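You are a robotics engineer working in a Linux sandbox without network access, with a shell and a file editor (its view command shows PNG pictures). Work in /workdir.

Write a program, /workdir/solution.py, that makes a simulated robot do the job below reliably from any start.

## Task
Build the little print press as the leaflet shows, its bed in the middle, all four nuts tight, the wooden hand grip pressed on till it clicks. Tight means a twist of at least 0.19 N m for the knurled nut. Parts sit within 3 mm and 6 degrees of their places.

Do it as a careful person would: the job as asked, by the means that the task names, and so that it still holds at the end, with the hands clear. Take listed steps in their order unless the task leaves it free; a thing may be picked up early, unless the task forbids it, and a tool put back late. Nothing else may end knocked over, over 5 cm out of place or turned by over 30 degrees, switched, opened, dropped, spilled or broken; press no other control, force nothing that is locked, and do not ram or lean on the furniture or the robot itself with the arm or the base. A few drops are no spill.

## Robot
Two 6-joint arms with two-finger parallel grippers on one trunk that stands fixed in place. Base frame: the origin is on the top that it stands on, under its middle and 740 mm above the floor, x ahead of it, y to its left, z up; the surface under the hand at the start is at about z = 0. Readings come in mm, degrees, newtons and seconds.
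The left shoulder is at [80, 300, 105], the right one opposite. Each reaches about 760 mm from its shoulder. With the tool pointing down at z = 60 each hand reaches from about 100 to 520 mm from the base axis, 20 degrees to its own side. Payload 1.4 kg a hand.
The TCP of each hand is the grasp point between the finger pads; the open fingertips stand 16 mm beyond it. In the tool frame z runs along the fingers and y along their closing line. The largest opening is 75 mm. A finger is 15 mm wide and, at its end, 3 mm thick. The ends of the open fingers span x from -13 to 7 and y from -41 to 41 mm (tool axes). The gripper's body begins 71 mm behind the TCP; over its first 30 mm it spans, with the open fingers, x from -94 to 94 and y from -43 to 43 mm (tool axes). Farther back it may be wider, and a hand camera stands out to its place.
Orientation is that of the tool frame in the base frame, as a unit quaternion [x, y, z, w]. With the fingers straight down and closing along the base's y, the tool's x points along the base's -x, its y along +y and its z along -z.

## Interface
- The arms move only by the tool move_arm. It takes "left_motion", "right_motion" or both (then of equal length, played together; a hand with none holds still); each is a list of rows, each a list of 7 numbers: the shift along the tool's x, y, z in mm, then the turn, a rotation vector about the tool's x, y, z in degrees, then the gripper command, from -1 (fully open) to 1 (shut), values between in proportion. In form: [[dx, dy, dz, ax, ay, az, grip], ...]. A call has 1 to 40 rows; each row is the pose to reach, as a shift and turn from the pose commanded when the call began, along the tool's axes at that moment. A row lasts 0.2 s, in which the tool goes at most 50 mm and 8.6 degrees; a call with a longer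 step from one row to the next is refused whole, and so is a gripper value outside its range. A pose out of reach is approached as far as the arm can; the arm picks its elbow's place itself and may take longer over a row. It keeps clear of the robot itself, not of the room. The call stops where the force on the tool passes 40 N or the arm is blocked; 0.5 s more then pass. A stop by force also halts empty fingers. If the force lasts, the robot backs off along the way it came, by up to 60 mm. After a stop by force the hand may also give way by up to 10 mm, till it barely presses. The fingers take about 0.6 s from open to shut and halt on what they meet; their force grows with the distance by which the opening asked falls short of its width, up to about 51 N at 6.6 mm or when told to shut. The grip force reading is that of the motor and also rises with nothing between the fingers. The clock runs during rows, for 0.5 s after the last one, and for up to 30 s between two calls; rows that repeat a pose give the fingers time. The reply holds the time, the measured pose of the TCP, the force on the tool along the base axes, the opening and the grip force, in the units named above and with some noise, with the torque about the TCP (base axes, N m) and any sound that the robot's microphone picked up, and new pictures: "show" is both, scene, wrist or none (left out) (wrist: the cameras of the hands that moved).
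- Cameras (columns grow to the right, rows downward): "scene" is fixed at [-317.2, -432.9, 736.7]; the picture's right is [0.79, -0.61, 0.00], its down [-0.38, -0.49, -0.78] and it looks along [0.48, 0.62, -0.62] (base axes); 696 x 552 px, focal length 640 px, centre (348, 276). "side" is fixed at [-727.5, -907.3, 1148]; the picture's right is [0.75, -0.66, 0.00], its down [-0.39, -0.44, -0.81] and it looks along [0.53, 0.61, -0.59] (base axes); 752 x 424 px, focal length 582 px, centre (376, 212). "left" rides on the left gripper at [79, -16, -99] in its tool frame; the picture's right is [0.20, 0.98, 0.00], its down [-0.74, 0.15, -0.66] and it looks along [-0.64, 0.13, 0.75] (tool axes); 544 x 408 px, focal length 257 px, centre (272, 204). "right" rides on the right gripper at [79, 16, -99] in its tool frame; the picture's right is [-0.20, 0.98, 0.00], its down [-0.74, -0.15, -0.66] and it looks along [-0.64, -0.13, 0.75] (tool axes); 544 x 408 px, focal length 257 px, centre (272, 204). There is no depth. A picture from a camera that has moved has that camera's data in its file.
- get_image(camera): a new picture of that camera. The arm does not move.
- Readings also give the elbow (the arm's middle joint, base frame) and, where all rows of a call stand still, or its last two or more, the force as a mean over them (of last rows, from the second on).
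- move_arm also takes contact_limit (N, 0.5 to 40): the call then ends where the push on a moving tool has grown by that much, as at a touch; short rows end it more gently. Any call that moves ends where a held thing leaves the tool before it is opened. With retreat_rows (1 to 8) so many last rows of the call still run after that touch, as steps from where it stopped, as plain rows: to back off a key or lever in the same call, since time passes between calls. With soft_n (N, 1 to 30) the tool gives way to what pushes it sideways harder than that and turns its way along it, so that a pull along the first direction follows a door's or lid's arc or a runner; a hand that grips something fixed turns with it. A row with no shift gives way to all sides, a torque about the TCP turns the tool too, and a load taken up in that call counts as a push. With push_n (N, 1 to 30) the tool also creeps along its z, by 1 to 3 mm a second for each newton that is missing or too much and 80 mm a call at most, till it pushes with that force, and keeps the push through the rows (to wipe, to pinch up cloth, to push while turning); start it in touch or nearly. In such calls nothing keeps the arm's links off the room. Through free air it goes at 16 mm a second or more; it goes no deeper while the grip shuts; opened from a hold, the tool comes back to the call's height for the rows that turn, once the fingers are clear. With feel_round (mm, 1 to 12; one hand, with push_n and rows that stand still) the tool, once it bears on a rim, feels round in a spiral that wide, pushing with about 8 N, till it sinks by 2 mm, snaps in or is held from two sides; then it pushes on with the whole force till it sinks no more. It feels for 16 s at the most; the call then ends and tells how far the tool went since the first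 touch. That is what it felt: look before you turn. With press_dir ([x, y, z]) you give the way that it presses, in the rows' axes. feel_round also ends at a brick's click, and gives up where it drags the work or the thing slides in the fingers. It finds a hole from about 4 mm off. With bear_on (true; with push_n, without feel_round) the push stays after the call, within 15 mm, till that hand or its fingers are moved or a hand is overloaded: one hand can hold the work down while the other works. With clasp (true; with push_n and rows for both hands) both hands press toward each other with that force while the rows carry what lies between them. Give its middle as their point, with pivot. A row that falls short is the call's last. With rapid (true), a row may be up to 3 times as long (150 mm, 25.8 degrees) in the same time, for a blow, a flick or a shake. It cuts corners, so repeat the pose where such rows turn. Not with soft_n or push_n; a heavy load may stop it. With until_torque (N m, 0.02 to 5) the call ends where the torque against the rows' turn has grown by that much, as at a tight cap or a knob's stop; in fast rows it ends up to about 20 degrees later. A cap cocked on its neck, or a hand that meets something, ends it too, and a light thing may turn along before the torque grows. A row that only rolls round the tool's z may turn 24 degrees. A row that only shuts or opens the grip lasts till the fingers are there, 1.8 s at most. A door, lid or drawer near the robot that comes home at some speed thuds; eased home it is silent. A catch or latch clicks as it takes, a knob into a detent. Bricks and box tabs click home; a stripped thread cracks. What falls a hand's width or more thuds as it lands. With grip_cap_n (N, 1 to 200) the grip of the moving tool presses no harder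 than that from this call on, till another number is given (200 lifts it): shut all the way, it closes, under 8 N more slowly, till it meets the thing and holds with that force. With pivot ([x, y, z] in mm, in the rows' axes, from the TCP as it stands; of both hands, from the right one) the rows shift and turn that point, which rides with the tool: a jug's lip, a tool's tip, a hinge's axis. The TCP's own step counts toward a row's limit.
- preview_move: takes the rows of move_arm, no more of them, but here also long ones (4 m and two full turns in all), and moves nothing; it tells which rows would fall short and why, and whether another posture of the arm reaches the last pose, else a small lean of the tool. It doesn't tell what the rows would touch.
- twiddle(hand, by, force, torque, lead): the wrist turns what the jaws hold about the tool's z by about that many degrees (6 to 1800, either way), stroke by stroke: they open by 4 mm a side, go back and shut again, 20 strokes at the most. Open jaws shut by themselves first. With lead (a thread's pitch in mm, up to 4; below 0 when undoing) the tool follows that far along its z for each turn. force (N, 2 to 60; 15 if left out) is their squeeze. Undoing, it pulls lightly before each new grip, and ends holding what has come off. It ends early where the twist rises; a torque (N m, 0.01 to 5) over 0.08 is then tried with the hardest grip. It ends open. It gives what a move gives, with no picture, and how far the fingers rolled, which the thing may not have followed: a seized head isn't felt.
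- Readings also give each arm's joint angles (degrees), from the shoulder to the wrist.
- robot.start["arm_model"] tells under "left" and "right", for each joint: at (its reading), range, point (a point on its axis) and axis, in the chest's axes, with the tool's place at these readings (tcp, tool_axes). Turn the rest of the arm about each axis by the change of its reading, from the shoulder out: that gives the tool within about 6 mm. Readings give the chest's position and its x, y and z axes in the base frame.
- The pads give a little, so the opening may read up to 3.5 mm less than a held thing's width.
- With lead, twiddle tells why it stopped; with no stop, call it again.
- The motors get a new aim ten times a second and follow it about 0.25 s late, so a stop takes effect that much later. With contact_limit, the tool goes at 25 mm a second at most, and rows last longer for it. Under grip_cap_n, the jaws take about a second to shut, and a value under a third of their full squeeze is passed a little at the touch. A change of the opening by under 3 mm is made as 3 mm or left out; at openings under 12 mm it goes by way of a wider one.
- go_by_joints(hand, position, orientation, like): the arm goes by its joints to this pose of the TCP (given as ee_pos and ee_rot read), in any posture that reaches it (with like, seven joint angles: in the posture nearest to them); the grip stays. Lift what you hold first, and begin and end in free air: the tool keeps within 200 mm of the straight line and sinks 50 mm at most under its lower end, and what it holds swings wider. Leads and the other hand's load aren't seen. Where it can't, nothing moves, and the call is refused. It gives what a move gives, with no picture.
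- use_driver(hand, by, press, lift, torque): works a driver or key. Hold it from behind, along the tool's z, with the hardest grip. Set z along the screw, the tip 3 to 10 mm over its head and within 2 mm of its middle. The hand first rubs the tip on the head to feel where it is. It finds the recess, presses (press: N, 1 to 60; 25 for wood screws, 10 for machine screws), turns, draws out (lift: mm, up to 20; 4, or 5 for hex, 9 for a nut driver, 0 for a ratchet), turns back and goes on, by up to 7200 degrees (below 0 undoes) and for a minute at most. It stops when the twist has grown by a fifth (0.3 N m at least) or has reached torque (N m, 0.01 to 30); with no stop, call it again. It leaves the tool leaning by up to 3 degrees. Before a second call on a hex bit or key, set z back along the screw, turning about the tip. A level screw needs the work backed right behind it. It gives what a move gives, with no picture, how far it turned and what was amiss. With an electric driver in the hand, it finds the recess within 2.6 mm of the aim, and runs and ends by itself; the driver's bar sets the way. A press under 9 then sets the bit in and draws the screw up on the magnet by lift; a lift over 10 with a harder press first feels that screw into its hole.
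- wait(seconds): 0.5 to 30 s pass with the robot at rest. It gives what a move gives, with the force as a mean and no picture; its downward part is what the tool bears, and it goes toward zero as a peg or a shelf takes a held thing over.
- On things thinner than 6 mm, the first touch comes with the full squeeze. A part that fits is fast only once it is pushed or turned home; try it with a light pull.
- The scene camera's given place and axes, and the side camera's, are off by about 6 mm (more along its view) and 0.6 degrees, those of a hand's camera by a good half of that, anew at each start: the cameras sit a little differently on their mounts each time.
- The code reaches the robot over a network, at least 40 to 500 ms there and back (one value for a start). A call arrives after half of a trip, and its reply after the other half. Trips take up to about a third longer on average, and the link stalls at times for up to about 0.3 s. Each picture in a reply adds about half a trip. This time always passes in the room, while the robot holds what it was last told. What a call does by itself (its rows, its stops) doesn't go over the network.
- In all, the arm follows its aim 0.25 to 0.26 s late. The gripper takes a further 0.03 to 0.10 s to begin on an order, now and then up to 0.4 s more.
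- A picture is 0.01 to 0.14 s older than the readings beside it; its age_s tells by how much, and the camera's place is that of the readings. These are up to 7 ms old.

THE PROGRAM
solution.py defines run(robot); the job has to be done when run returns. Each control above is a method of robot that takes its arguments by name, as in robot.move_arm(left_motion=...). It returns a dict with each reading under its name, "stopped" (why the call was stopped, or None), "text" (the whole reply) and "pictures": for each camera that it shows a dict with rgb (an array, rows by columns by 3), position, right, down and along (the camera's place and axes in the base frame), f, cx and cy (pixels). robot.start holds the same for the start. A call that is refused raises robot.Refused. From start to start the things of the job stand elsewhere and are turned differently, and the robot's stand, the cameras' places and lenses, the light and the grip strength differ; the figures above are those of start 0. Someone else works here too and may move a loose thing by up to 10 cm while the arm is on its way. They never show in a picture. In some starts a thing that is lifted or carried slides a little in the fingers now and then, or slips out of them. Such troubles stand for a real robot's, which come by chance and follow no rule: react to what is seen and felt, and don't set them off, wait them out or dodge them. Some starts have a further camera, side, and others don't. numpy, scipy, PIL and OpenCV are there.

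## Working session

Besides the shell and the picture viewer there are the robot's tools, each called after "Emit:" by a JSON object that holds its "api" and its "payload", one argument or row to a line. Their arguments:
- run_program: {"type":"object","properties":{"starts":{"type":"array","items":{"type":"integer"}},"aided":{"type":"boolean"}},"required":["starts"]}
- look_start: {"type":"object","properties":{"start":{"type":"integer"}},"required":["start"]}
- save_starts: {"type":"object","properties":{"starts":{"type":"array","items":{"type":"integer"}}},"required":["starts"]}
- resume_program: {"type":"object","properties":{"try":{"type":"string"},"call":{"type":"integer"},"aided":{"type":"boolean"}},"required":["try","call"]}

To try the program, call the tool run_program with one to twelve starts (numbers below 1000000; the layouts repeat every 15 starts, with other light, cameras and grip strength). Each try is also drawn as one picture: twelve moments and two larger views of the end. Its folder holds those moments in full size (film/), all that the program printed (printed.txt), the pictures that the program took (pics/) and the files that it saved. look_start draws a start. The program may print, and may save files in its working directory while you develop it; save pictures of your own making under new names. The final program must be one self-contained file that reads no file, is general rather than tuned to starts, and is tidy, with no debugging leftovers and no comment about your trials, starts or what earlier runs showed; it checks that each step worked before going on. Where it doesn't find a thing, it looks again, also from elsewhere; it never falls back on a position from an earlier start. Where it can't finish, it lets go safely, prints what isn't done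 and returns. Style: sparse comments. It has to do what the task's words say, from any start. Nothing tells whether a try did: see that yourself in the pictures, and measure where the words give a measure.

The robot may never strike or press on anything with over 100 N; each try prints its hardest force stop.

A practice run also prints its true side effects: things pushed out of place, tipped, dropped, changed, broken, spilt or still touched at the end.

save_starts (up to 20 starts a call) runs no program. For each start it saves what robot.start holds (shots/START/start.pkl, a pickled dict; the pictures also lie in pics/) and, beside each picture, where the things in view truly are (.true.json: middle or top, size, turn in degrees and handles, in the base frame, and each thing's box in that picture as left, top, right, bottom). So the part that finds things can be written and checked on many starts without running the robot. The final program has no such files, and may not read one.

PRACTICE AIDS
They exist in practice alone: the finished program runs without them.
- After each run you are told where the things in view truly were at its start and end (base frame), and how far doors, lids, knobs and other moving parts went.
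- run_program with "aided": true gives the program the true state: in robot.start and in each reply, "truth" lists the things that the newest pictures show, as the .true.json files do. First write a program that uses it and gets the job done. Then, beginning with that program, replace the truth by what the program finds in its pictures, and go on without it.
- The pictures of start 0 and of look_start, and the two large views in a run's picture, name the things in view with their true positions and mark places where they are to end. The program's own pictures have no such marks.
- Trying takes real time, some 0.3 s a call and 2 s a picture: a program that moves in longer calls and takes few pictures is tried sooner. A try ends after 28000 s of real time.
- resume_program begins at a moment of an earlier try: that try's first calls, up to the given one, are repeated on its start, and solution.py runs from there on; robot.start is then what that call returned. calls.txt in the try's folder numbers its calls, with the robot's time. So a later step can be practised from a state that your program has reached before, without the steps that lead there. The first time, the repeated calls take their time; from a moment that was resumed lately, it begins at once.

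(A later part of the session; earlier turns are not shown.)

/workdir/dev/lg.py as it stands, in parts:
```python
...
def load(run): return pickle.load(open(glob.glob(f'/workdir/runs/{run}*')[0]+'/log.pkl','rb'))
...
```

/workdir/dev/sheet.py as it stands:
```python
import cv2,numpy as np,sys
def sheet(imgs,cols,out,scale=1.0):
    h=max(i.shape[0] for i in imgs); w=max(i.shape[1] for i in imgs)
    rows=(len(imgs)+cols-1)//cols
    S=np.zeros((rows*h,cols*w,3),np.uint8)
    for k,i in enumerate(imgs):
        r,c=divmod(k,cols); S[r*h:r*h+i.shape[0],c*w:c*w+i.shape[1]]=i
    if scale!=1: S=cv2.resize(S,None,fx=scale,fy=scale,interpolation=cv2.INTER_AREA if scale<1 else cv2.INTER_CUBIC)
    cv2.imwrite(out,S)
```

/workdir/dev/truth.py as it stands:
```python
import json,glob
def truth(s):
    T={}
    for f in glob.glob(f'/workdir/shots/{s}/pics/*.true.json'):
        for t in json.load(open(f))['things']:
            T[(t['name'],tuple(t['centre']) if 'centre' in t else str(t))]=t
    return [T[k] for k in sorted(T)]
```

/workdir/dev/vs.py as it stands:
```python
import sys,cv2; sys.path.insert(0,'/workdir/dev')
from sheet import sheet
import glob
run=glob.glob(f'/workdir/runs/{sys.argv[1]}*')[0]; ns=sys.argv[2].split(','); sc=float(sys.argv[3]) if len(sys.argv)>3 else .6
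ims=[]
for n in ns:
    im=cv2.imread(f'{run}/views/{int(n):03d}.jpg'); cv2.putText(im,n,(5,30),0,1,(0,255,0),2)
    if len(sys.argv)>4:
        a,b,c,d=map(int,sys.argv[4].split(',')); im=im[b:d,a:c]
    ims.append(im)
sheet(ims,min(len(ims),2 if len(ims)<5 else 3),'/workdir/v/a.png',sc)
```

View /workdir/runs/024_start30/film.png

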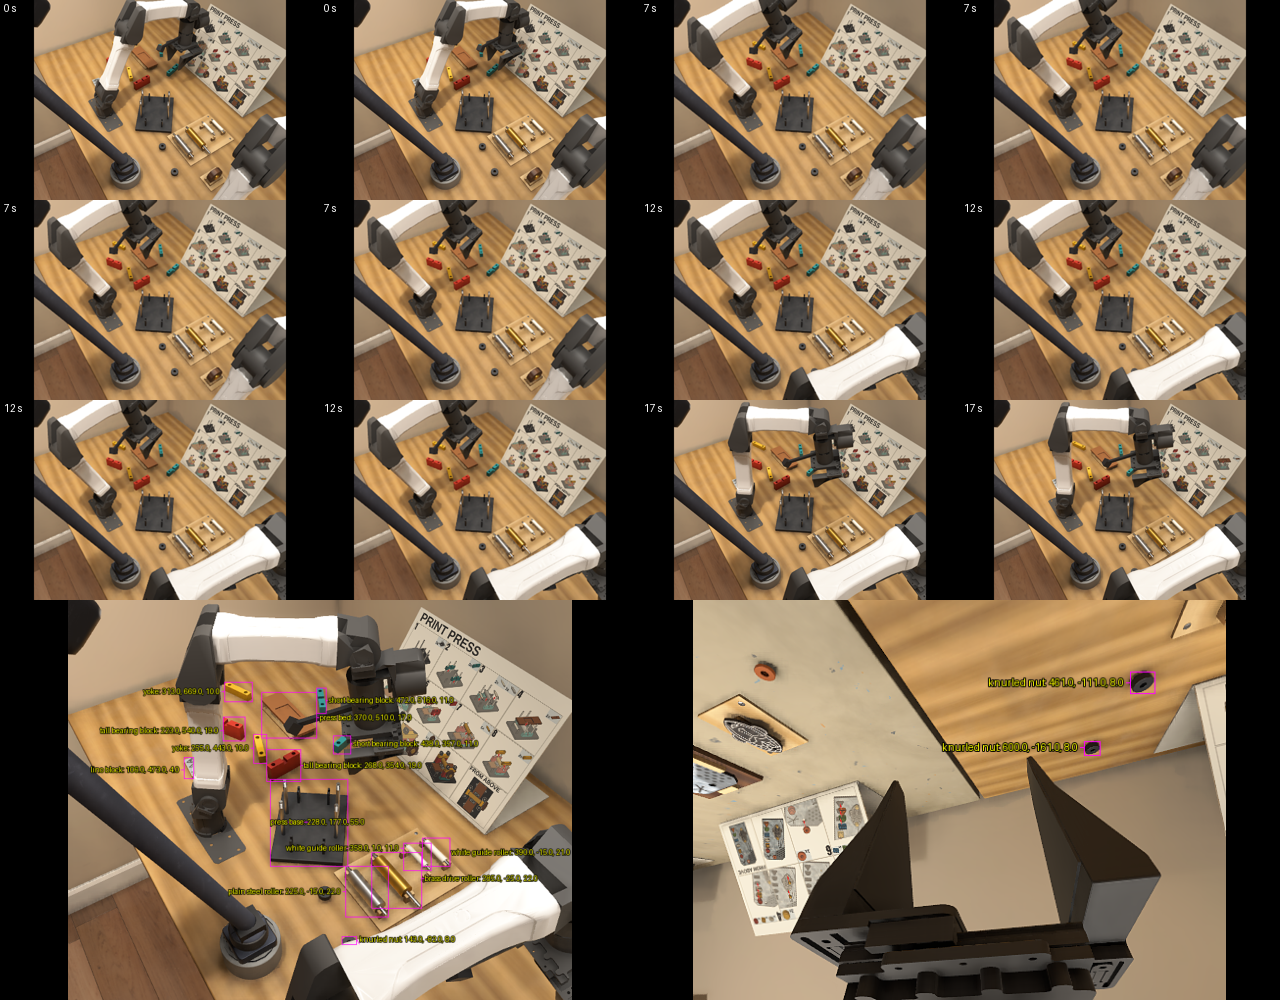

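```bash
cd /workdir; for r in 012_start2 012_start0 013_start4 014_start4 015_start4 016_start18 017_start18 017_start3; do echo == $r; grep -E "PLAN|TROUBLE|stop|SOUND|grip " runs/$r/out.txt | cut -c1-150 | head -${N:-22}; done 2>&1 | grep -v "stop.*contact" | head -120
```

```text
== 012_start2
[9 14]    anew hand grip q 0.36 c 0.21 s 1.00 [342.3 130.8  37.6] yaw 115.7 far 277
[9 14]    anew hand grip q 0.38 c 0.31 s 0.88 [327.3 128.2  20.6] yaw -72.4 far 290
[9 14]    anew hand grip q 0.29 c 0.30 s 0.82 [336. 139.  32.] yaw 84.6 far 282
[9 14]    anew hand grip q 0.43 c 0.38 s 0.77 [334.6 139.2  32.4] yaw -96.0 far 282
[29 55]    anew hand grip q 0.48 c 0.24 s 0.51 [-115.9  -32.9   33.2] yaw 116.3 far 369
[29 55]    anew hand grip q 0.22 c 0.44 s 0.72 [-114.2  -25.8   33.2] yaw -44.0 far 365
[29 55]    anew hand grip q 0.32 c 0.23 s 0.75 [-132.6  -41.    18.2] yaw 157.3 far 392
[29 55]    anew hand grip q 0.24 c 0.16 s 0.89 [-84.1 -29.7  47.4] yaw -7.0 far 336
[41 86]    anew hand grip q 0.46 c 0.74 s 1.00 [ 233.7 -374.8   31.7] yaw 88.6 far 279
[41 86]    anew hand grip q 0.71 c 0.79 s 1.00 [ 232.6 -371.7   36.4] yaw -91.2 far 274
[41 86]    anew hand grip q 0.33 c 0.68 s 1.00 [ 234.1 -375.5   31.1] yaw 128.5 far 280
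[41 86]    anew hand grip q 0.36 c 0.68 s 1.00 [ 233.8 -374.8   32.2] yaw -51.4 far 279
[41 86]    learn hand grip d [ 0.   -0.    1.43] [ 0.09 -2.21  0.  ] strain 8.1
[41 86] found hand grip [ 232.5  -371.6    35.05] -91.27 
[64 145]    measure hand grip q 0.54 c 0.80 s 1.00 [ 233.1 -373.5   29.6] yaw -91.8 far 268
[64 145]    anew hand grip q 0.46 c 0.78 s 1.00 [ 232.7 -372.7   31.3] yaw 88.0 far 266
[64 145]    anew hand grip q 0.58 c 0.81 s 1.00 [ 233.1 -374.    29.5] yaw -90.6 far 268
[64 145]    anew hand grip q 0.47 c 0.81 s 1.00 [ 232.9 -373.    30.3] yaw 87.9 far 267
[64 145]    anew hand grip q 0.54 c 0.80 s 1.00 [ 233.1 -373.5   29.8] yaw -91.4 far 268
[67 152]    anew hand grip q 0.79 c 0.83 s 0.78 [ 228.4 -376.1   40. ] yaw 92.0 far 251
[67 152]    anew hand grip q 0.61 c 0.91 s 0.82 [ 229.  -374.9   39.1] yaw -89.8 far 252
[67 152]    anew hand grip q 0.75 c 0.86 s 0.76 [ 247.5 -370.6   14.8] yaw 88.2 far 283
== 012_start0
[12 20]    anew hand grip q 0.49 c 0.83 s 1.00 [ 242.5 -181.9   39.5] yaw 88.9 far 325
[12 20]    anew hand grip q 0.56 c 0.83 s 1.00 [ 242.5 -182.    39.3] yaw -91.0 far 325
[12 20]    anew hand grip q 0.51 c 0.83 s 1.00 [ 243.3 -181.8   39.5] yaw 95.1 far 325
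[12 20]    anew hand grip q 0.56 c 0.84 s 1.00 [ 243.4 -182.2   39. ] yaw -85.5 far 326
[12 20]    anew hand grip q 0.71 c -0.15 s 0.90 [224.4  70.1  40.6] yaw 144.9 far 291
[12 20]    anew hand grip q 0.61 c -0.10 s 1.00 [224.4  70.   40.8] yaw -35.2 far 290
[12 20]    anew hand grip q 0.43 c 0.17 s 1.00 [238.9  57.5  38. ] yaw 144.9 far 293
[12 20]    anew hand grip q 0.54 c 0.22 s 1.00 [239.5  58.3  34.3] yaw -35.1 far 296
[53 96]    anew hand grip q 0.31 c 0.33 s 0.55 [-115.9  564.5   44. ] yaw 2.9 far 249
[53 96]    anew hand grip q 0.23 c 0.33 s 0.59 [-110.5  552.9   45.1] yaw -173.6 far 244
[53 96]    anew hand grip q 0.21 c 0.28 s 0.57 [-120.1  571.3   26.7] yaw 179.4 far 268
[53 96]    anew hand grip q 0.41 c 0.36 s 0.52 [-120.2  567.7   35.7] yaw 1.1 far 259
[75 151]    anew hand grip q 0.56 c 0.95 s 1.00 [ 236.6 -177.1   37.7] yaw 90.5 far 284
[75 151]    anew hand grip q 0.55 c 0.95 s 1.00 [ 236.5 -177.2   38.3] yaw -90.3 far 284
[75 151]    anew hand grip q 0.58 c 0.95 s 1.00 [ 236.8 -177.7   36.2] yaw 89.8 far 286
[75 151]    anew hand grip q 0.56 c 0.95 s 1.00 [ 236.5 -177.3   38.2] yaw -90.5 far 284
[86 182] SEEDED hand grip [ 231.33 -173.92   35.  ]
[86 182] PLAN short bearing block left cost 2.77 from [423.6  362.81   0.01] to [260.37 147.94  14.48] grip [-1.39  0.   29.89] 8.00 True
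[93 196] grip short bearing block gap 15.60 off [ 0.21 -0.55 -0.09]
[111 226] PLAN short bearing block left cost 0.11 from [455.58 522.24   0.01] to [340. 120.   0.] grip [-2.59  0.   27.4 ] 15.00 False
[121 247] grip short bearing block gap 15.60 off [ 0.31  0.37 -0.3 ]
[127 261]   stop left stopped in row 7 (left hand): the force on the tool changed by as much as was asked; the commanded pose now lies on the row's li
== 013_start4
[13 27]    anew hand grip q 0.59 c 0.50 s 0.47 [ 259.8 -223.6    1.5] yaw 2.3 far 256
[13 27]    anew hand grip q 0.63 c 0.52 s 0.44 [ 260.2 -223.6    1.1] yaw -178.2 far 256
[13 27]    anew hand grip q 0.31 c 0.35 s 0.53 [ 258.9 -218.8   14.7] yaw 161.9 far 243
[13 27]    anew hand grip q 0.50 c 0.45 s 0.49 [ 252.2 -218.9   18.5] yaw -0.2 far 237
[38 85]    anew hand grip q 0.22 c 0.37 s 0.69 [-116.8  -27.8   26.2] yaw 133.3 far 379
[38 85]    anew hand grip q 0.26 c 0.45 s 0.70 [-99.4 -19.   40.5] yaw -48.6 far 355
[38 85]    anew hand grip q 0.31 c 0.22 s 0.49 [-141.1  -35.6   11.9] yaw 149.8 far 408
[38 85]    anew hand grip q 0.29 c 0.12 s 0.91 [-82.3 -31.7  41.8] yaw -6.5 far 347
[38 85]    anew hand grip q 0.65 c 0.85 s 0.84 [ 248.1 -218.1   31.2] yaw 90.0 far 405
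[38 85]    anew hand grip q 0.86 c 0.87 s 0.83 [ 248.3 -218.9   31. ] yaw -89.7 far 406
[38 85]    anew hand grip q 0.65 c 0.86 s 0.81 [ 248.1 -218.    31.2] yaw 91.2 far 405
[38 85]    anew hand grip q 0.84 c 0.87 s 0.82 [ 248.4 -219.4   30.6] yaw -89.4 far 407
[38 85]    learn hand grip d [-0.    0.   -4.02] [-0.04 -0.58 -0.  ] strain 1.5
[38 85] found hand grip [ 246.78 -213.56   34.81] -89.67 
[41 90]    measure hand grip q 0.76 c 0.78 s 1.00 [ 247.8 -223.6   33.4] yaw -89.6 far 301
[41 90]    learn hand grip d [10.31  1.11 -1.65] [ 0.04 -0.37  0.09] strain 4.2
[60 146] THING hand grip [ 246.7  -215.83   34.97] -89.51 True
[60 146] PLAN short bearing block left cost 1.97 from [416.58 292.72  -0.05] to [311.02 166.2   14.31] grip [ 5.41  0.   27.4 ] 15.00 True
[67 162] grip short bearing block gap 15.20 off [-0.1   0.09  0.3 ]
[79 187]   stop left stopped in row 4 (left hand): the force on the tool changed by as much as was asked; the commanded pose now lies on the row's lin
[86 198] PLAN short bearing block right cost 3.43 from [176.21 216.39  -0.04] to [310.98  61.32  14.26] grip [-21.     0.    30.61] 30.00 True
[95 220] grip short bearing block gap 14.80 off [-0.49  0.42  0.08]
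== 014_start4
[15 33]    anew hand grip q 0.63 c 0.90 s 1.00 [ 237.2 -222.3   29.7] yaw 90.5 far 258
[15 33]    anew hand grip q 0.65 c 0.92 s 1.00 [ 236.8 -223.1   30.6] yaw 91.3 far 257
[15 33]    anew hand grip q 0.64 c 0.83 s 1.00 [ 236.6 -222.1   32.4] yaw -90.1 far 256
[15 33]    anew hand grip q 0.66 c 0.85 s 1.00 [ 235.5 -223.6   35.7] yaw -89.8 far 252
[15 33]    anew hand grip q 0.62 c 0.91 s 1.00 [ 237.2 -222.3   29.7] yaw 90.7 far 258
[15 33]    anew hand grip q 0.65 c 0.91 s 1.00 [ 236.7 -223.1   30.5] yaw 91.6 far 257
[15 33]    anew hand grip q 0.67 c 0.83 s 1.00 [ 236.2 -222.5   33.5] yaw -89.5 far 254
[15 33]    anew hand grip q 0.61 c 0.85 s 1.00 [ 236.5 -223.3   31.1] yaw -88.0 far 256
[37 79]    anew hand grip q 0.67 c 0.77 s 0.75 [ 245.8 -216.7   19.5] yaw 88.1 far 285
[37 79]    anew hand grip q 0.65 c 0.77 s 0.74 [ 244.8 -217.5   21.4] yaw 88.3 far 282
[37 79]    anew hand grip q 0.72 c 0.72 s 0.75 [ 245.7 -216.1   19.1] yaw -93.2 far 285
[37 79]    anew hand grip q 0.70 c 0.72 s 0.75 [ 243.3 -217.7   22.8] yaw -93.0 far 280
[37 79]    anew hand grip q 0.32 c 0.38 s 0.76 [ 242.  -218.    25.8] yaw 44.5 far 277
[37 79]    anew hand grip q 0.38 c 0.39 s 0.73 [ 237.9 -222.1   31.4] yaw 50.8 far 269
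[37 79]    anew hand grip q 0.74 c 0.73 s 0.75 [ 246.1 -215.9   18.6] yaw -93.3 far 286
[37 79]    anew hand grip q 0.37 c 0.30 s 0.76 [ 240.2 -220.6   28.3] yaw -129.2 far 273
[37 79]    learn hand grip d [ 0.    0.   -6.89] [ 0.07  1.59 -0.  ] strain 6.9
[37 79] found hand grip [ 243.01 -219.27   25.69] -93.15 
[62 136] THING hand grip [ 243.01 -219.27   25.69] -93.15 True
[62 136] PLAN short bearing block left cost 1.97 from [409.8  286.68  -0.  ] to [300.19  59.38  14.32] grip [ 5.41  0.   27.4 ] 15.00 True
[70 156] grip short bearing block gap 15.20 off [0.68 0.49 0.13]
[74 165] grip no longer fits [10.04 -0.03 25.87]
== 015_start4
[12 27]    anew hand grip q 0.59 c 0.92 s 0.83 [ 239.  -221.6   30. ] yaw 91.0 far 229
[12 27]    anew hand grip q 0.62 c 0.93 s 0.83 [ 238.5 -222.2   30.9] yaw 90.9 far 228
[12 27]    anew hand grip q 0.50 c 0.85 s 0.86 [ 239.5 -219.8   28.6] yaw -87.4 far 231
[12 27]    anew hand grip q 0.46 c 0.85 s 0.86 [ 239.  -220.3   29.6] yaw -87.4 far 230
[12 27]    anew hand grip q 0.34 c 0.57 s 0.86 [ 239.2 -221.9   30.4] yaw 50.9 far 229
[12 27]    anew hand grip q 0.31 c 0.57 s 0.86 [ 238.5 -222.7   31.7] yaw 51.3 far 227
[12 27]    anew hand grip q 0.47 c 0.78 s 0.89 [ 243.1 -216.9   24.5] yaw -93.7 far 237
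[12 27]    anew hand grip q 0.29 c 0.48 s 0.87 [ 239.7 -221.    30. ] yaw -129.1 far 229
[15 34]    anew hand grip q 0.66 c 0.91 s 1.00 [ 240.7 -220.8   31.7] yaw 90.2 far 257
[15 34]    anew hand grip q 0.66 c 0.91 s 1.00 [ 240.2 -221.8   32.9] yaw 90.6 far 255
[15 34]    anew hand grip q 0.64 c 0.82 s 1.00 [ 241.8 -218.    29. ] yaw -90.1 far 261
[15 34]    anew hand grip q 0.64 c 0.85 s 1.00 [ 240.  -220.6   34.3] yaw -90.1 far 254
[15 34]    anew hand grip q 0.64 c 0.91 s 1.00 [ 240.7 -220.9   31.7] yaw 90.4 far 257
[15 34]    anew hand grip q 0.66 c 0.91 s 1.00 [ 239.9 -222.3   33.1] yaw 91.5 far 255
[15 34]    anew hand grip q 0.66 c 0.82 s 1.00 [ 241.9 -217.7   28.5] yaw -89.6 far 261
[15 34]    anew hand grip q 0.64 c 0.85 s 1.00 [ 240.  -221.9   33.3] yaw -89.1 far 255
[15 34]    learn hand grip d [ 0.   -0.   -2.11] [-0.08 -1.17 -0.  ] strain 2.1
[15 34] found hand grip [ 239.88 -223.04   34.91] 90.72 
[57 127] THING hand grip [ 239.88 -223.04   34.91] 90.72 True
[57 127] PLAN short bearing block left cost 1.97 from [411.49 290.04   0.  ] to [304.16 163.54  14.21] grip [ 5.41  0.   27.4 ] 15.00 True
[64 143] grip short bearing block gap 15.20 off [-0.72  0.09  0.87]
[84 181] PLAN short bearing block right cost 3.43 from [170.8  216.3    0.02] to [303.93  59.24  14.37] grip [-21.     0.    30.61] 30.00 True
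== 016_start18
[30 60]    anew hand grip q 0.57 c 0.57 s 0.81 [ 238.4 -374.2   27.2] yaw 89.9 far 320
[30 60]    anew hand grip q 0.55 c 0.59 s 0.80 [ 242.1 -369.9   34.7] yaw 90.5 far 310
[30 60]    anew hand grip q 0.83 c 0.87 s 0.79 [ 238.1 -374.7   26.5] yaw -90.2 far 321
[30 60]    anew hand grip q 0.76 c 0.90 s 0.78 [ 241.3 -370.9   33.2] yaw -89.7 far 312
```

```bash
cd /workdir; for r in 012_start2 013_start4 014_start4 015_start4; do echo == $r; grep -E "\] (PLAN|TROUBLE|SOUND|grip )|stop.*(left the|slip|held)" runs/$r/out.txt | sed 's/bearing block//; s/  */ /g' | cut -c1-130 | head -14; done
```

```text
== 012_start2
[89 201] PLAN short right cost 1.97 from [147.17 120.67 0.02] to [352.85 -47.24 14.02] grip [ 5.41 0. 27.4 ] 15.00 True
[97 220] grip short gap 0.00 off [-0.61 -0.89 1.41]
[99 223] TROUBLE the fingers missed the short 
[99 223] PLAN short right cost 1.97 from [143.86 122.35 0.03] to [353.27 -47.49 14. ] grip [ 5.41 0. 27.4 ] 15.00 True
[102 226] PLAN short right cost 1.97 from [127.2 39.75 0.01] to [353.38 -47.56 14.01] grip [ 5.41 0. 27.4 ] 15.00 True
[112 247] grip short gap 15.10 off [-0.8 0.64 1.24]
[116 258] grip no longer fits [[-0.97 -0. -0.26 12.17]
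[128 278] PLAN short right cost 2.58 from [ 319.37 -109.54 -0.02] to [345.09 56.5 13.84] grip [-22.43 0. 27.08] 40.00 True
[137 292] grip short gap 15.10 off [0.6 0.48 0.19]
[139 295] stop right stopped in row 1 (right hand): the held thing left the tool; the commanded pose is now the measured one [-0.1
[139 295] TROUBLE the short is not in the hand
[184 387] TROUBLE no short found
[233 488] TROUBLE no short found
[282 598] TROUBLE no short found
== 013_start4
[60 146] PLAN short left cost 1.97 from [416.58 292.72 -0.05] to [311.02 166.2 14.31] grip [ 5.41 0. 27.4 ] 15.00 True
[67 162] grip short gap 15.20 off [-0.1 0.09 0.3 ]
[86 198] PLAN short right cost 3.43 from [176.21 216.39 -0.04] to [310.98 61.32 14.26] grip [-21. 0. 30.61] 30.00 True
[95 220] grip short gap 14.80 off [-0.49 0.42 0.08]
[154 323] PLAN white guide roller right cost 0.40 from [374.95 -55.75 20.61] to [244.19 111.77 39.04] grip [-3.75 0. 14.14] 22.00 
[157 332] PLAN white guide roller right cost 2.08 from [335.78 -82.19 11.68] to [247.34 108.85 38.72] grip [ 6.25 0. 14.14] 22.00 
[160 339] TROUBLE no way to take the white guide roller to its place
[160 339] TROUBLE no way to take the white guide roller to its place
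[160 339] TROUBLE no way to take the white guide roller to its place
[160 339] TROUBLE no way to take the white guide roller to its place
[160 339] TROUBLE no way to take the white guide roller to its place
[160 339] TROUBLE no way to take the white guide roller to its place
[160 339] TROUBLE no way to take the white guide roller to its place
[160 339] TROUBLE no way to take the white guide roller to its place
== 014_start4
[62 136] PLAN short left cost 1.97 from [409.8 286.68 -0. ] to [300.19 59.38 14.32] grip [ 5.41 0. 27.4 ] 15.00 True
[70 156] grip short gap 15.20 off [0.68 0.49 0.13]
[74 165] grip no longer fits [10.04 -0.03 25.87]
[88 191] PLAN short right cost 0.87 from [169.74 217.48 0.02] to [160. 150. 0.] grip [-5. 0. 27.61] 30.00 False
[97 214] grip short gap 15.60 off [-0.21 0.19 -0.45]
[106 231] PLAN short left cost 1.97 from [159.56 150.98 0. ] to [301.11 163.13 14.24] grip [ 5.41 0. 27.4 ] 15.00 True
[115 254] grip short gap 15.20 off [ 0.19 -0.07 0.19]
[134 292] PLAN white guide roller right cost 1.53 from [362.71 -66.62 11.7 ] to [237.5 110.7 39.6] grip [-3.75 0. 14.14] 22.00 Tru
[142 312] grip white guide roller gap 10.60 off [-0.33 0.17 0.69]
[262 485] PLAN white guide roller right cost 3.98 from [327.18 -83.81 10.97] to [365.77 110.84 37.74] grip [ 5. 0. 14.11] 30.00 Tr
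[268 499] grip white guide roller gap 10.60 off [-1.12 0.33 0.67]
[287 530] PLAN steel roller left cost 0.40 from [224.54 -68.34 22.39] to [300.72 108.43 29.84] grip [-3.75 0. 9.64] 22.00 True
[294 550] grip steel roller gap 25.10 off [ 0.11 -0.34 0.8 ]
[313 584] PLAN bed left cost 4.02 from [385.78 451.43 13.23] to [301.97 109.25 44.06] grip [-48.43 0. 14.58] 40.00 True
== 015_start4
[57 127] PLAN short left cost 1.97 from [411.49 290.04 0. ] to [304.16 163.54 14.21] grip [ 5.41 0. 27.4 ] 15.00 True
[64 143] grip short gap 15.20 off [-0.72 0.09 0.87]
[84 181] PLAN short right cost 3.43 from [170.8 216.3 0.02] to [303.93 59.24 14.37] grip [-21. 0. 30.61] 30.00 True
[91 200] grip short gap 14.80 off [-0.31 -0.34 -0.48]
[110 238] PLAN white guide roller right cost 1.80 from [367.39 -59.59 11.02] to [239.09 111.06 38.76] grip [-3.75 0. 14.14] 22.00 
[118 258] grip white guide roller gap 10.60 off [-0.3 -0.32 0.31]
[138 292] PLAN white guide roller right cost 4.17 from [324.82 -83.18 10.77] to [366.57 109.46 37.46] grip [ 5. 0. 14.11] 30.00 Tr
[148 312] grip white guide roller gap 10.60 off [-0.38 -0.71 0.79]
[169 346] PLAN steel roller left cost 0.40 from [225.57 -66.89 22.02] to [302.89 109.54 30.53] grip [-3.75 0. 9.64] 22.00 True
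[178 369] grip steel roller gap 25.50 off [ 0.43 0.99 -0.19]
[210 419] PLAN bed left cost 4.17 from [387.44 453.68 13.07] to [304.27 109.91 43.98] grip [-48.43 0. 14.58] 40.00 True
[217 441] grip bed gap 55.50 off [ 0.75 -0.23 0.89]
[237 475] PLAN lino block left cost 2.33 from [249.55 259.37 -0.02] to [305.48 110.34 49.2 ] grip [-2.59 0. 21.9 ] 15.00 True
[245 491] grip lino block gap 35.00 off [-0.19 0.07 0.53]
```

```bash
cd /workdir; for r in 012_start2 014_start4 015_start4; do echo == $r; grep -E "\] (PLAN|TROUBLE|SOUND|grip )|stop.*(left the|slip|held)" runs/$r/out.txt | sed 's/bearing block//; s/  */ /g' | cut -c1-130 | tail -n +15 | uniq -f2| head -24; done; python - <<'E'
import sys; sys.path[:0]=['/workdir/dev']
from lg import *
for run in ('012_start2','014_start4','015_start4'):
    L=load(run)
    for i,(n,k,r) in enumerate(L):
        if r.get('stopped') and 'left the' in r['stopped']:
            side='left' if 'left_motion' in k else 'right'
            print(run,i,r['clock'],r['stopped'][:40],len(k[side+'_motion']),r[side+'_ee_pos'],L[i-1][2].get(side+'_ee_pos'),r[side+'_finger_gap'],[l for l in r['text'].split('\n') if 'heard' in l])
E
```

```text
== 012_start2
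[332 702] TROUBLE no short found
== 014_start4
[322 607] grip bed gap 55.50 off [0.01 0.3 0.38]
[344 645] TROUBLE no way to take the lino block to its place
== 015_start4
[272 533] PLAN tall left cost 0.11 from [216.02 460.65 -0.01] to [305.8 162.3 35.63] grip [-2.59 0. 39.4 ] 15.00 True
[278 547] grip tall gap 15.60 off [-0.91 -0.29 0.11]
[297 582] PLAN tall left cost 0.40 from [ 94.12 515.06 0.02] to [304.94 58.27 36.04] grip [-3.75 0. 39.64] 22.00 True
[303 597] grip tall gap 15.60 off [-0.58 0.09 -0.17]
[331 648] PLAN brass roller right cost 1.20 from [285.37 -65.82 21.6 ] to [305.49 110.58 70.05] grip [ 5. 0. 11.61] 30.00 True
[338 666] grip brass roller gap 25.10 off [ 0.22 -0.03 -0.28]
[359 700] PLAN yoke left cost 0.74 from [195.12 360.05 0.01] to [304.75 162.32 74.1 ] grip [-10.59 0. 28.4 ] 15.00 True
[367 720] grip yoke gap 15.20 off [-0.55 0.46 -0.25]
[369 725] SOUND ['heard: thud']
[369 725] stop left stopped in row 12 (left hand): the held thing left the tool; the commanded pose is now the measured one [-1.2 
[369 725] TROUBLE the yoke is not in the hand
[369 725] PLAN yoke left cost 1.23 from [456.63 431.05 -0.01] to [304.76 162.31 74.1 ] grip [-11.75 0. 28.64] 22.00 True
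[377 741] grip yoke gap 15.20 off [ 0.74 -0.59 0.44]
[379 747] SOUND ['heard: thud']
[379 747] stop left stopped in row 14 (left hand): the held thing left the tool; the commanded pose is now the measured one [ 1.5 
[379 747] TROUBLE the yoke is not in the hand
[382 752] PLAN yoke left cost 0.74 from [274.36 332.43 -0.01] to [304.13 58.31 74.24] grip [-10.59 0. 28.4 ] 15.00 True
[390 766] grip yoke gap 15.60 off [-0.64 -0.5 0.33]
[391 768] stop left stopped in row 5 (left hand): the held thing left the tool; the commanded pose is now the measured one [-0.2 0
[391 768] TROUBLE the yoke is not in the hand
[394 773] PLAN yoke left cost 0.74 from [274.99 331.87 -0.01] to [304.84 162.26 74.14] grip [-10.59 0. 28.4 ] 15.00 True
[400 784] grip yoke gap 15.60 off [-0.31 -0.44 0.47]
[471 933] TROUBLE no yoke found
[698 1514] PLAN yoke left cost 1.74 from [344.7 213.63 -0.03] to [160. 0. 0.] grip [16. 0. 27.] 0.00 False
012_start2 139 295.1 stopped in row 1 (right hand): the held  26 [297.4, -92.4, 66.0] [296.3, -93.3, 64.1] 0.0 []
015_start4 369 725.3 stopped in row 12 (left hand): the held  21 [272.5, 296.2, 142.4] [179.4, 359.0, 62.3] 0.0 ['heard: thud']
015_start4 379 747.2 stopped in row 14 (left hand): the held  19 [329.6, 194.2, 142.5] [447.3, 422.3, 57.7] 0.0 ['heard: thud']
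015_start4 391 768.0 stopped in row 5 (left hand): the held t 6 [256.4, 332.2, 48.2] [255.9, 331.9, 25.1] 0.0 []
```

```bash
cd /workdir; python - <<'E'
import sys; sys.path[:0]=['/workdir/dev']
from truth import truth
for s in range(15):
    T=truth(s); from collections import Counter
    c=Counter(t['name'] for t in T)
    print(s,len(T),[ (k,v) for k,v in c.items() if k not in('press base','plain steel roller','brass drive roller','press bed','lino block') and (v!=2 or 'nut' in k)], [t['centre'][:2] for t in T if 'nut' in t['name']])
print(truth(0)[0])
E
cat dev/fake.py; python dev/vs.py 024_start36 3,4,5,6,7,8,9,10,11 0.42
```

```text
0 16 [('knurled nut', 3)] [[143.0, -82.0], [164.0, 27.0], [461.0, -111.0]]
1 16 [('knurled nut', 3)] [[36.0, -423.0], [367.0, -532.0], [433.0, -429.0]]
2 16 [('knurled nut', 3)] [[310.0, -467.0], [414.0, -490.0], [422.0, -299.0]]
3 16 [('knurled nut', 3)] [[168.0, -147.0], [387.0, -328.0], [443.0, -386.0]]
4 16 [('knurled nut', 3)] [[72.0, -50.0], [157.0, 81.0], [500.0, -274.0]]
5 16 [('knurled nut', 3)] [[179.0, -348.0], [321.0, -261.0], [474.0, -99.0]]
6 16 [('knurled nut', 3)] [[308.0, -330.0], [383.0, -440.0], [442.0, -84.0]]
7 16 [('knurled nut', 3)] [[440.0, -429.0], [481.0, -364.0], [548.0, -423.0]]
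8 16 [('knurled nut', 3)] [[148.0, -348.0], [412.0, -102.0], [444.0, -275.0]]
9 16 [('knurled nut', 3)] [[160.0, -432.0], [456.0, -234.0], [460.0, -98.0]]
10 16 [('knurled nut', 3)] [[133.0, -645.0], [342.0, -529.0], [494.0, -575.0]]
11 16 [('knurled nut', 3)] [[93.0, -134.0], [405.0, -155.0], [433.0, -242.0]]
12 16 [('knurled nut', 3)] [[152.0, -347.0], [307.0, -347.0], [456.0, -375.0]]
13 16 [('knurled nut', 3)] [[315.0, -155.0], [385.0, -134.0], [522.0, -204.0]]
14 16 [('knurled nut', 3)] [[81.0, -599.0], [313.0, -665.0], [369.0, -550.0]]
{'name': 'brass drive roller', 'centre': [285.0, -25.0, 22.0], 'size': [26.0, 26.0, 141.0], 'yaw': 90.0, 'tilt': 90, 'foot_top_z': [9.0, 35.0]}
# planner-only check of all layouts, with true places
import sys; sys.path[:0]=['/workdir','/workdir/dev']
import sol,dbg,pickle,time
from sol import *
from truth import truth
dbg.G.quiet=True
NAME={'press base':BASE,'short bearing block':SHORT,'tall bearing block':TALL,'yoke':YOKE,'plain steel roller':STEEL,'brass drive roller':BRASS,'white guide roller':GUIDE,'press bed':BED,'lino block':LINO,'knurled nut':NUT}
def setup(s):
    class R: start=pickle.load(open(f'/workdir/shots/{s}/start.pkl','rb'))
    job=Job(R); sc=job.scene
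    for c in ('scene','side'): sc.glance(R.start['pictures'][c])
    for t in truth(s):
        k=NAME[t['name']]; x,y,z=t['centre']; yaw=t['yaw']+(0 if k is BASE else 90)
        if k in(STEEL,BRASS,GUIDE): yaw=-90 if z>15 else -90+RNG.normal(0,12)
        else: z=t['foot_top_z'][0]
        if k is BRASS: y+=9.5; br=(x,y)
        th=Thing(k,flat(x,y,z,yaw)); sc.things.append(th)
        if k.stand: sc.stands[k]=flat(x,y,0,yaw)
        if k is BASE: sc.base=th
    sc.things.append(Thing(WHEEL,flat(br[0]-44,br[1]-155,35,-90))); sc.stands[WHEEL]=flat(br[0]-44,br[1]-155,0,-90)
    while len(sc.of(NUT))<4: sc.things.append(Thing(NUT,flat(br[0]+190,br[1]-140-40*len(sc.of(NUT)),0,0)))
    for a in sc.arms: a.read_q=park_joints(a)
    return job
def pitch(g): return np.degrees(np.arccos(-g[2,2]))*np.sign(-g[2,0])
if __name__=='__main__':
  for s in map(int,sys.argv[1:]):
    job=setup(s); sc=job.scene; out=[]; t0=time.time()
    for kind in PARTS:
        n=0
        while sum(t.done for t in sc.of(kind))<kind.count and n<kind.count*3:
            n+=1; m=plan(sc,[t for t in sc.of(kind) if not t.done],job.seats[kind])
            if m is None:
                out.append(kind.name[:5]+':NONE')
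                for t,se in zip([t for t in sc.of(kind) if not t.done],job.seats[kind]): t.local,t.parent,t.done=se,sc.base,True
                break
            arm,th=m.source.arm,m.source.thing; seat=hasattr(m.goal,'seat')
            q0=joints(arm.foot,th.at@m.take@m.grip@shift(z=-STANDOFF)); r0=sc.room(arm).route(park_joints(arm),q0,arm.hand(75))
            q1=joints(arm.foot,shift(z=LIFT)@th.at@m.take@m.grip)
            th.local,th.parent,arm.load=inv(m.grip),arm,th
            way,rise=way_in(kind,m.goal.seat) if seat else (UP,LIFT)
            q2=joints(arm.foot,shift(*(sc.base.at[:3,:3]@way*rise))@m.goal.at@m.put@m.grip); r1=sc.room(arm).route(q1,q2,arm.hand(kind.width)); arm.load=None
            if seat:
                th.local,th.parent,th.done=m.goal.seat,sc.base,True
                job.seats[kind]=[x for x in job.seats[kind] if x is not m.goal.seat]
                if kind is BRASS: job.seats[WHEEL]=[x for x in WHEEL.seats if x[0,0]*m.goal.seat[0,0]>0]
            else: th.local,th.parent=m.goal.at,None
            out.append(f"{kind.name[:4]}{arm.side[0].upper()}{'' if seat else '>T'} {m.cost:.1f}/{pitch(m.grip):.0f}"+('!r0' if r0 is None else '')+('!r1' if r1 is None else ''))
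    print(s,'%.0fs'%(time.time()-t0),' | '.join(out),flush=True)
```

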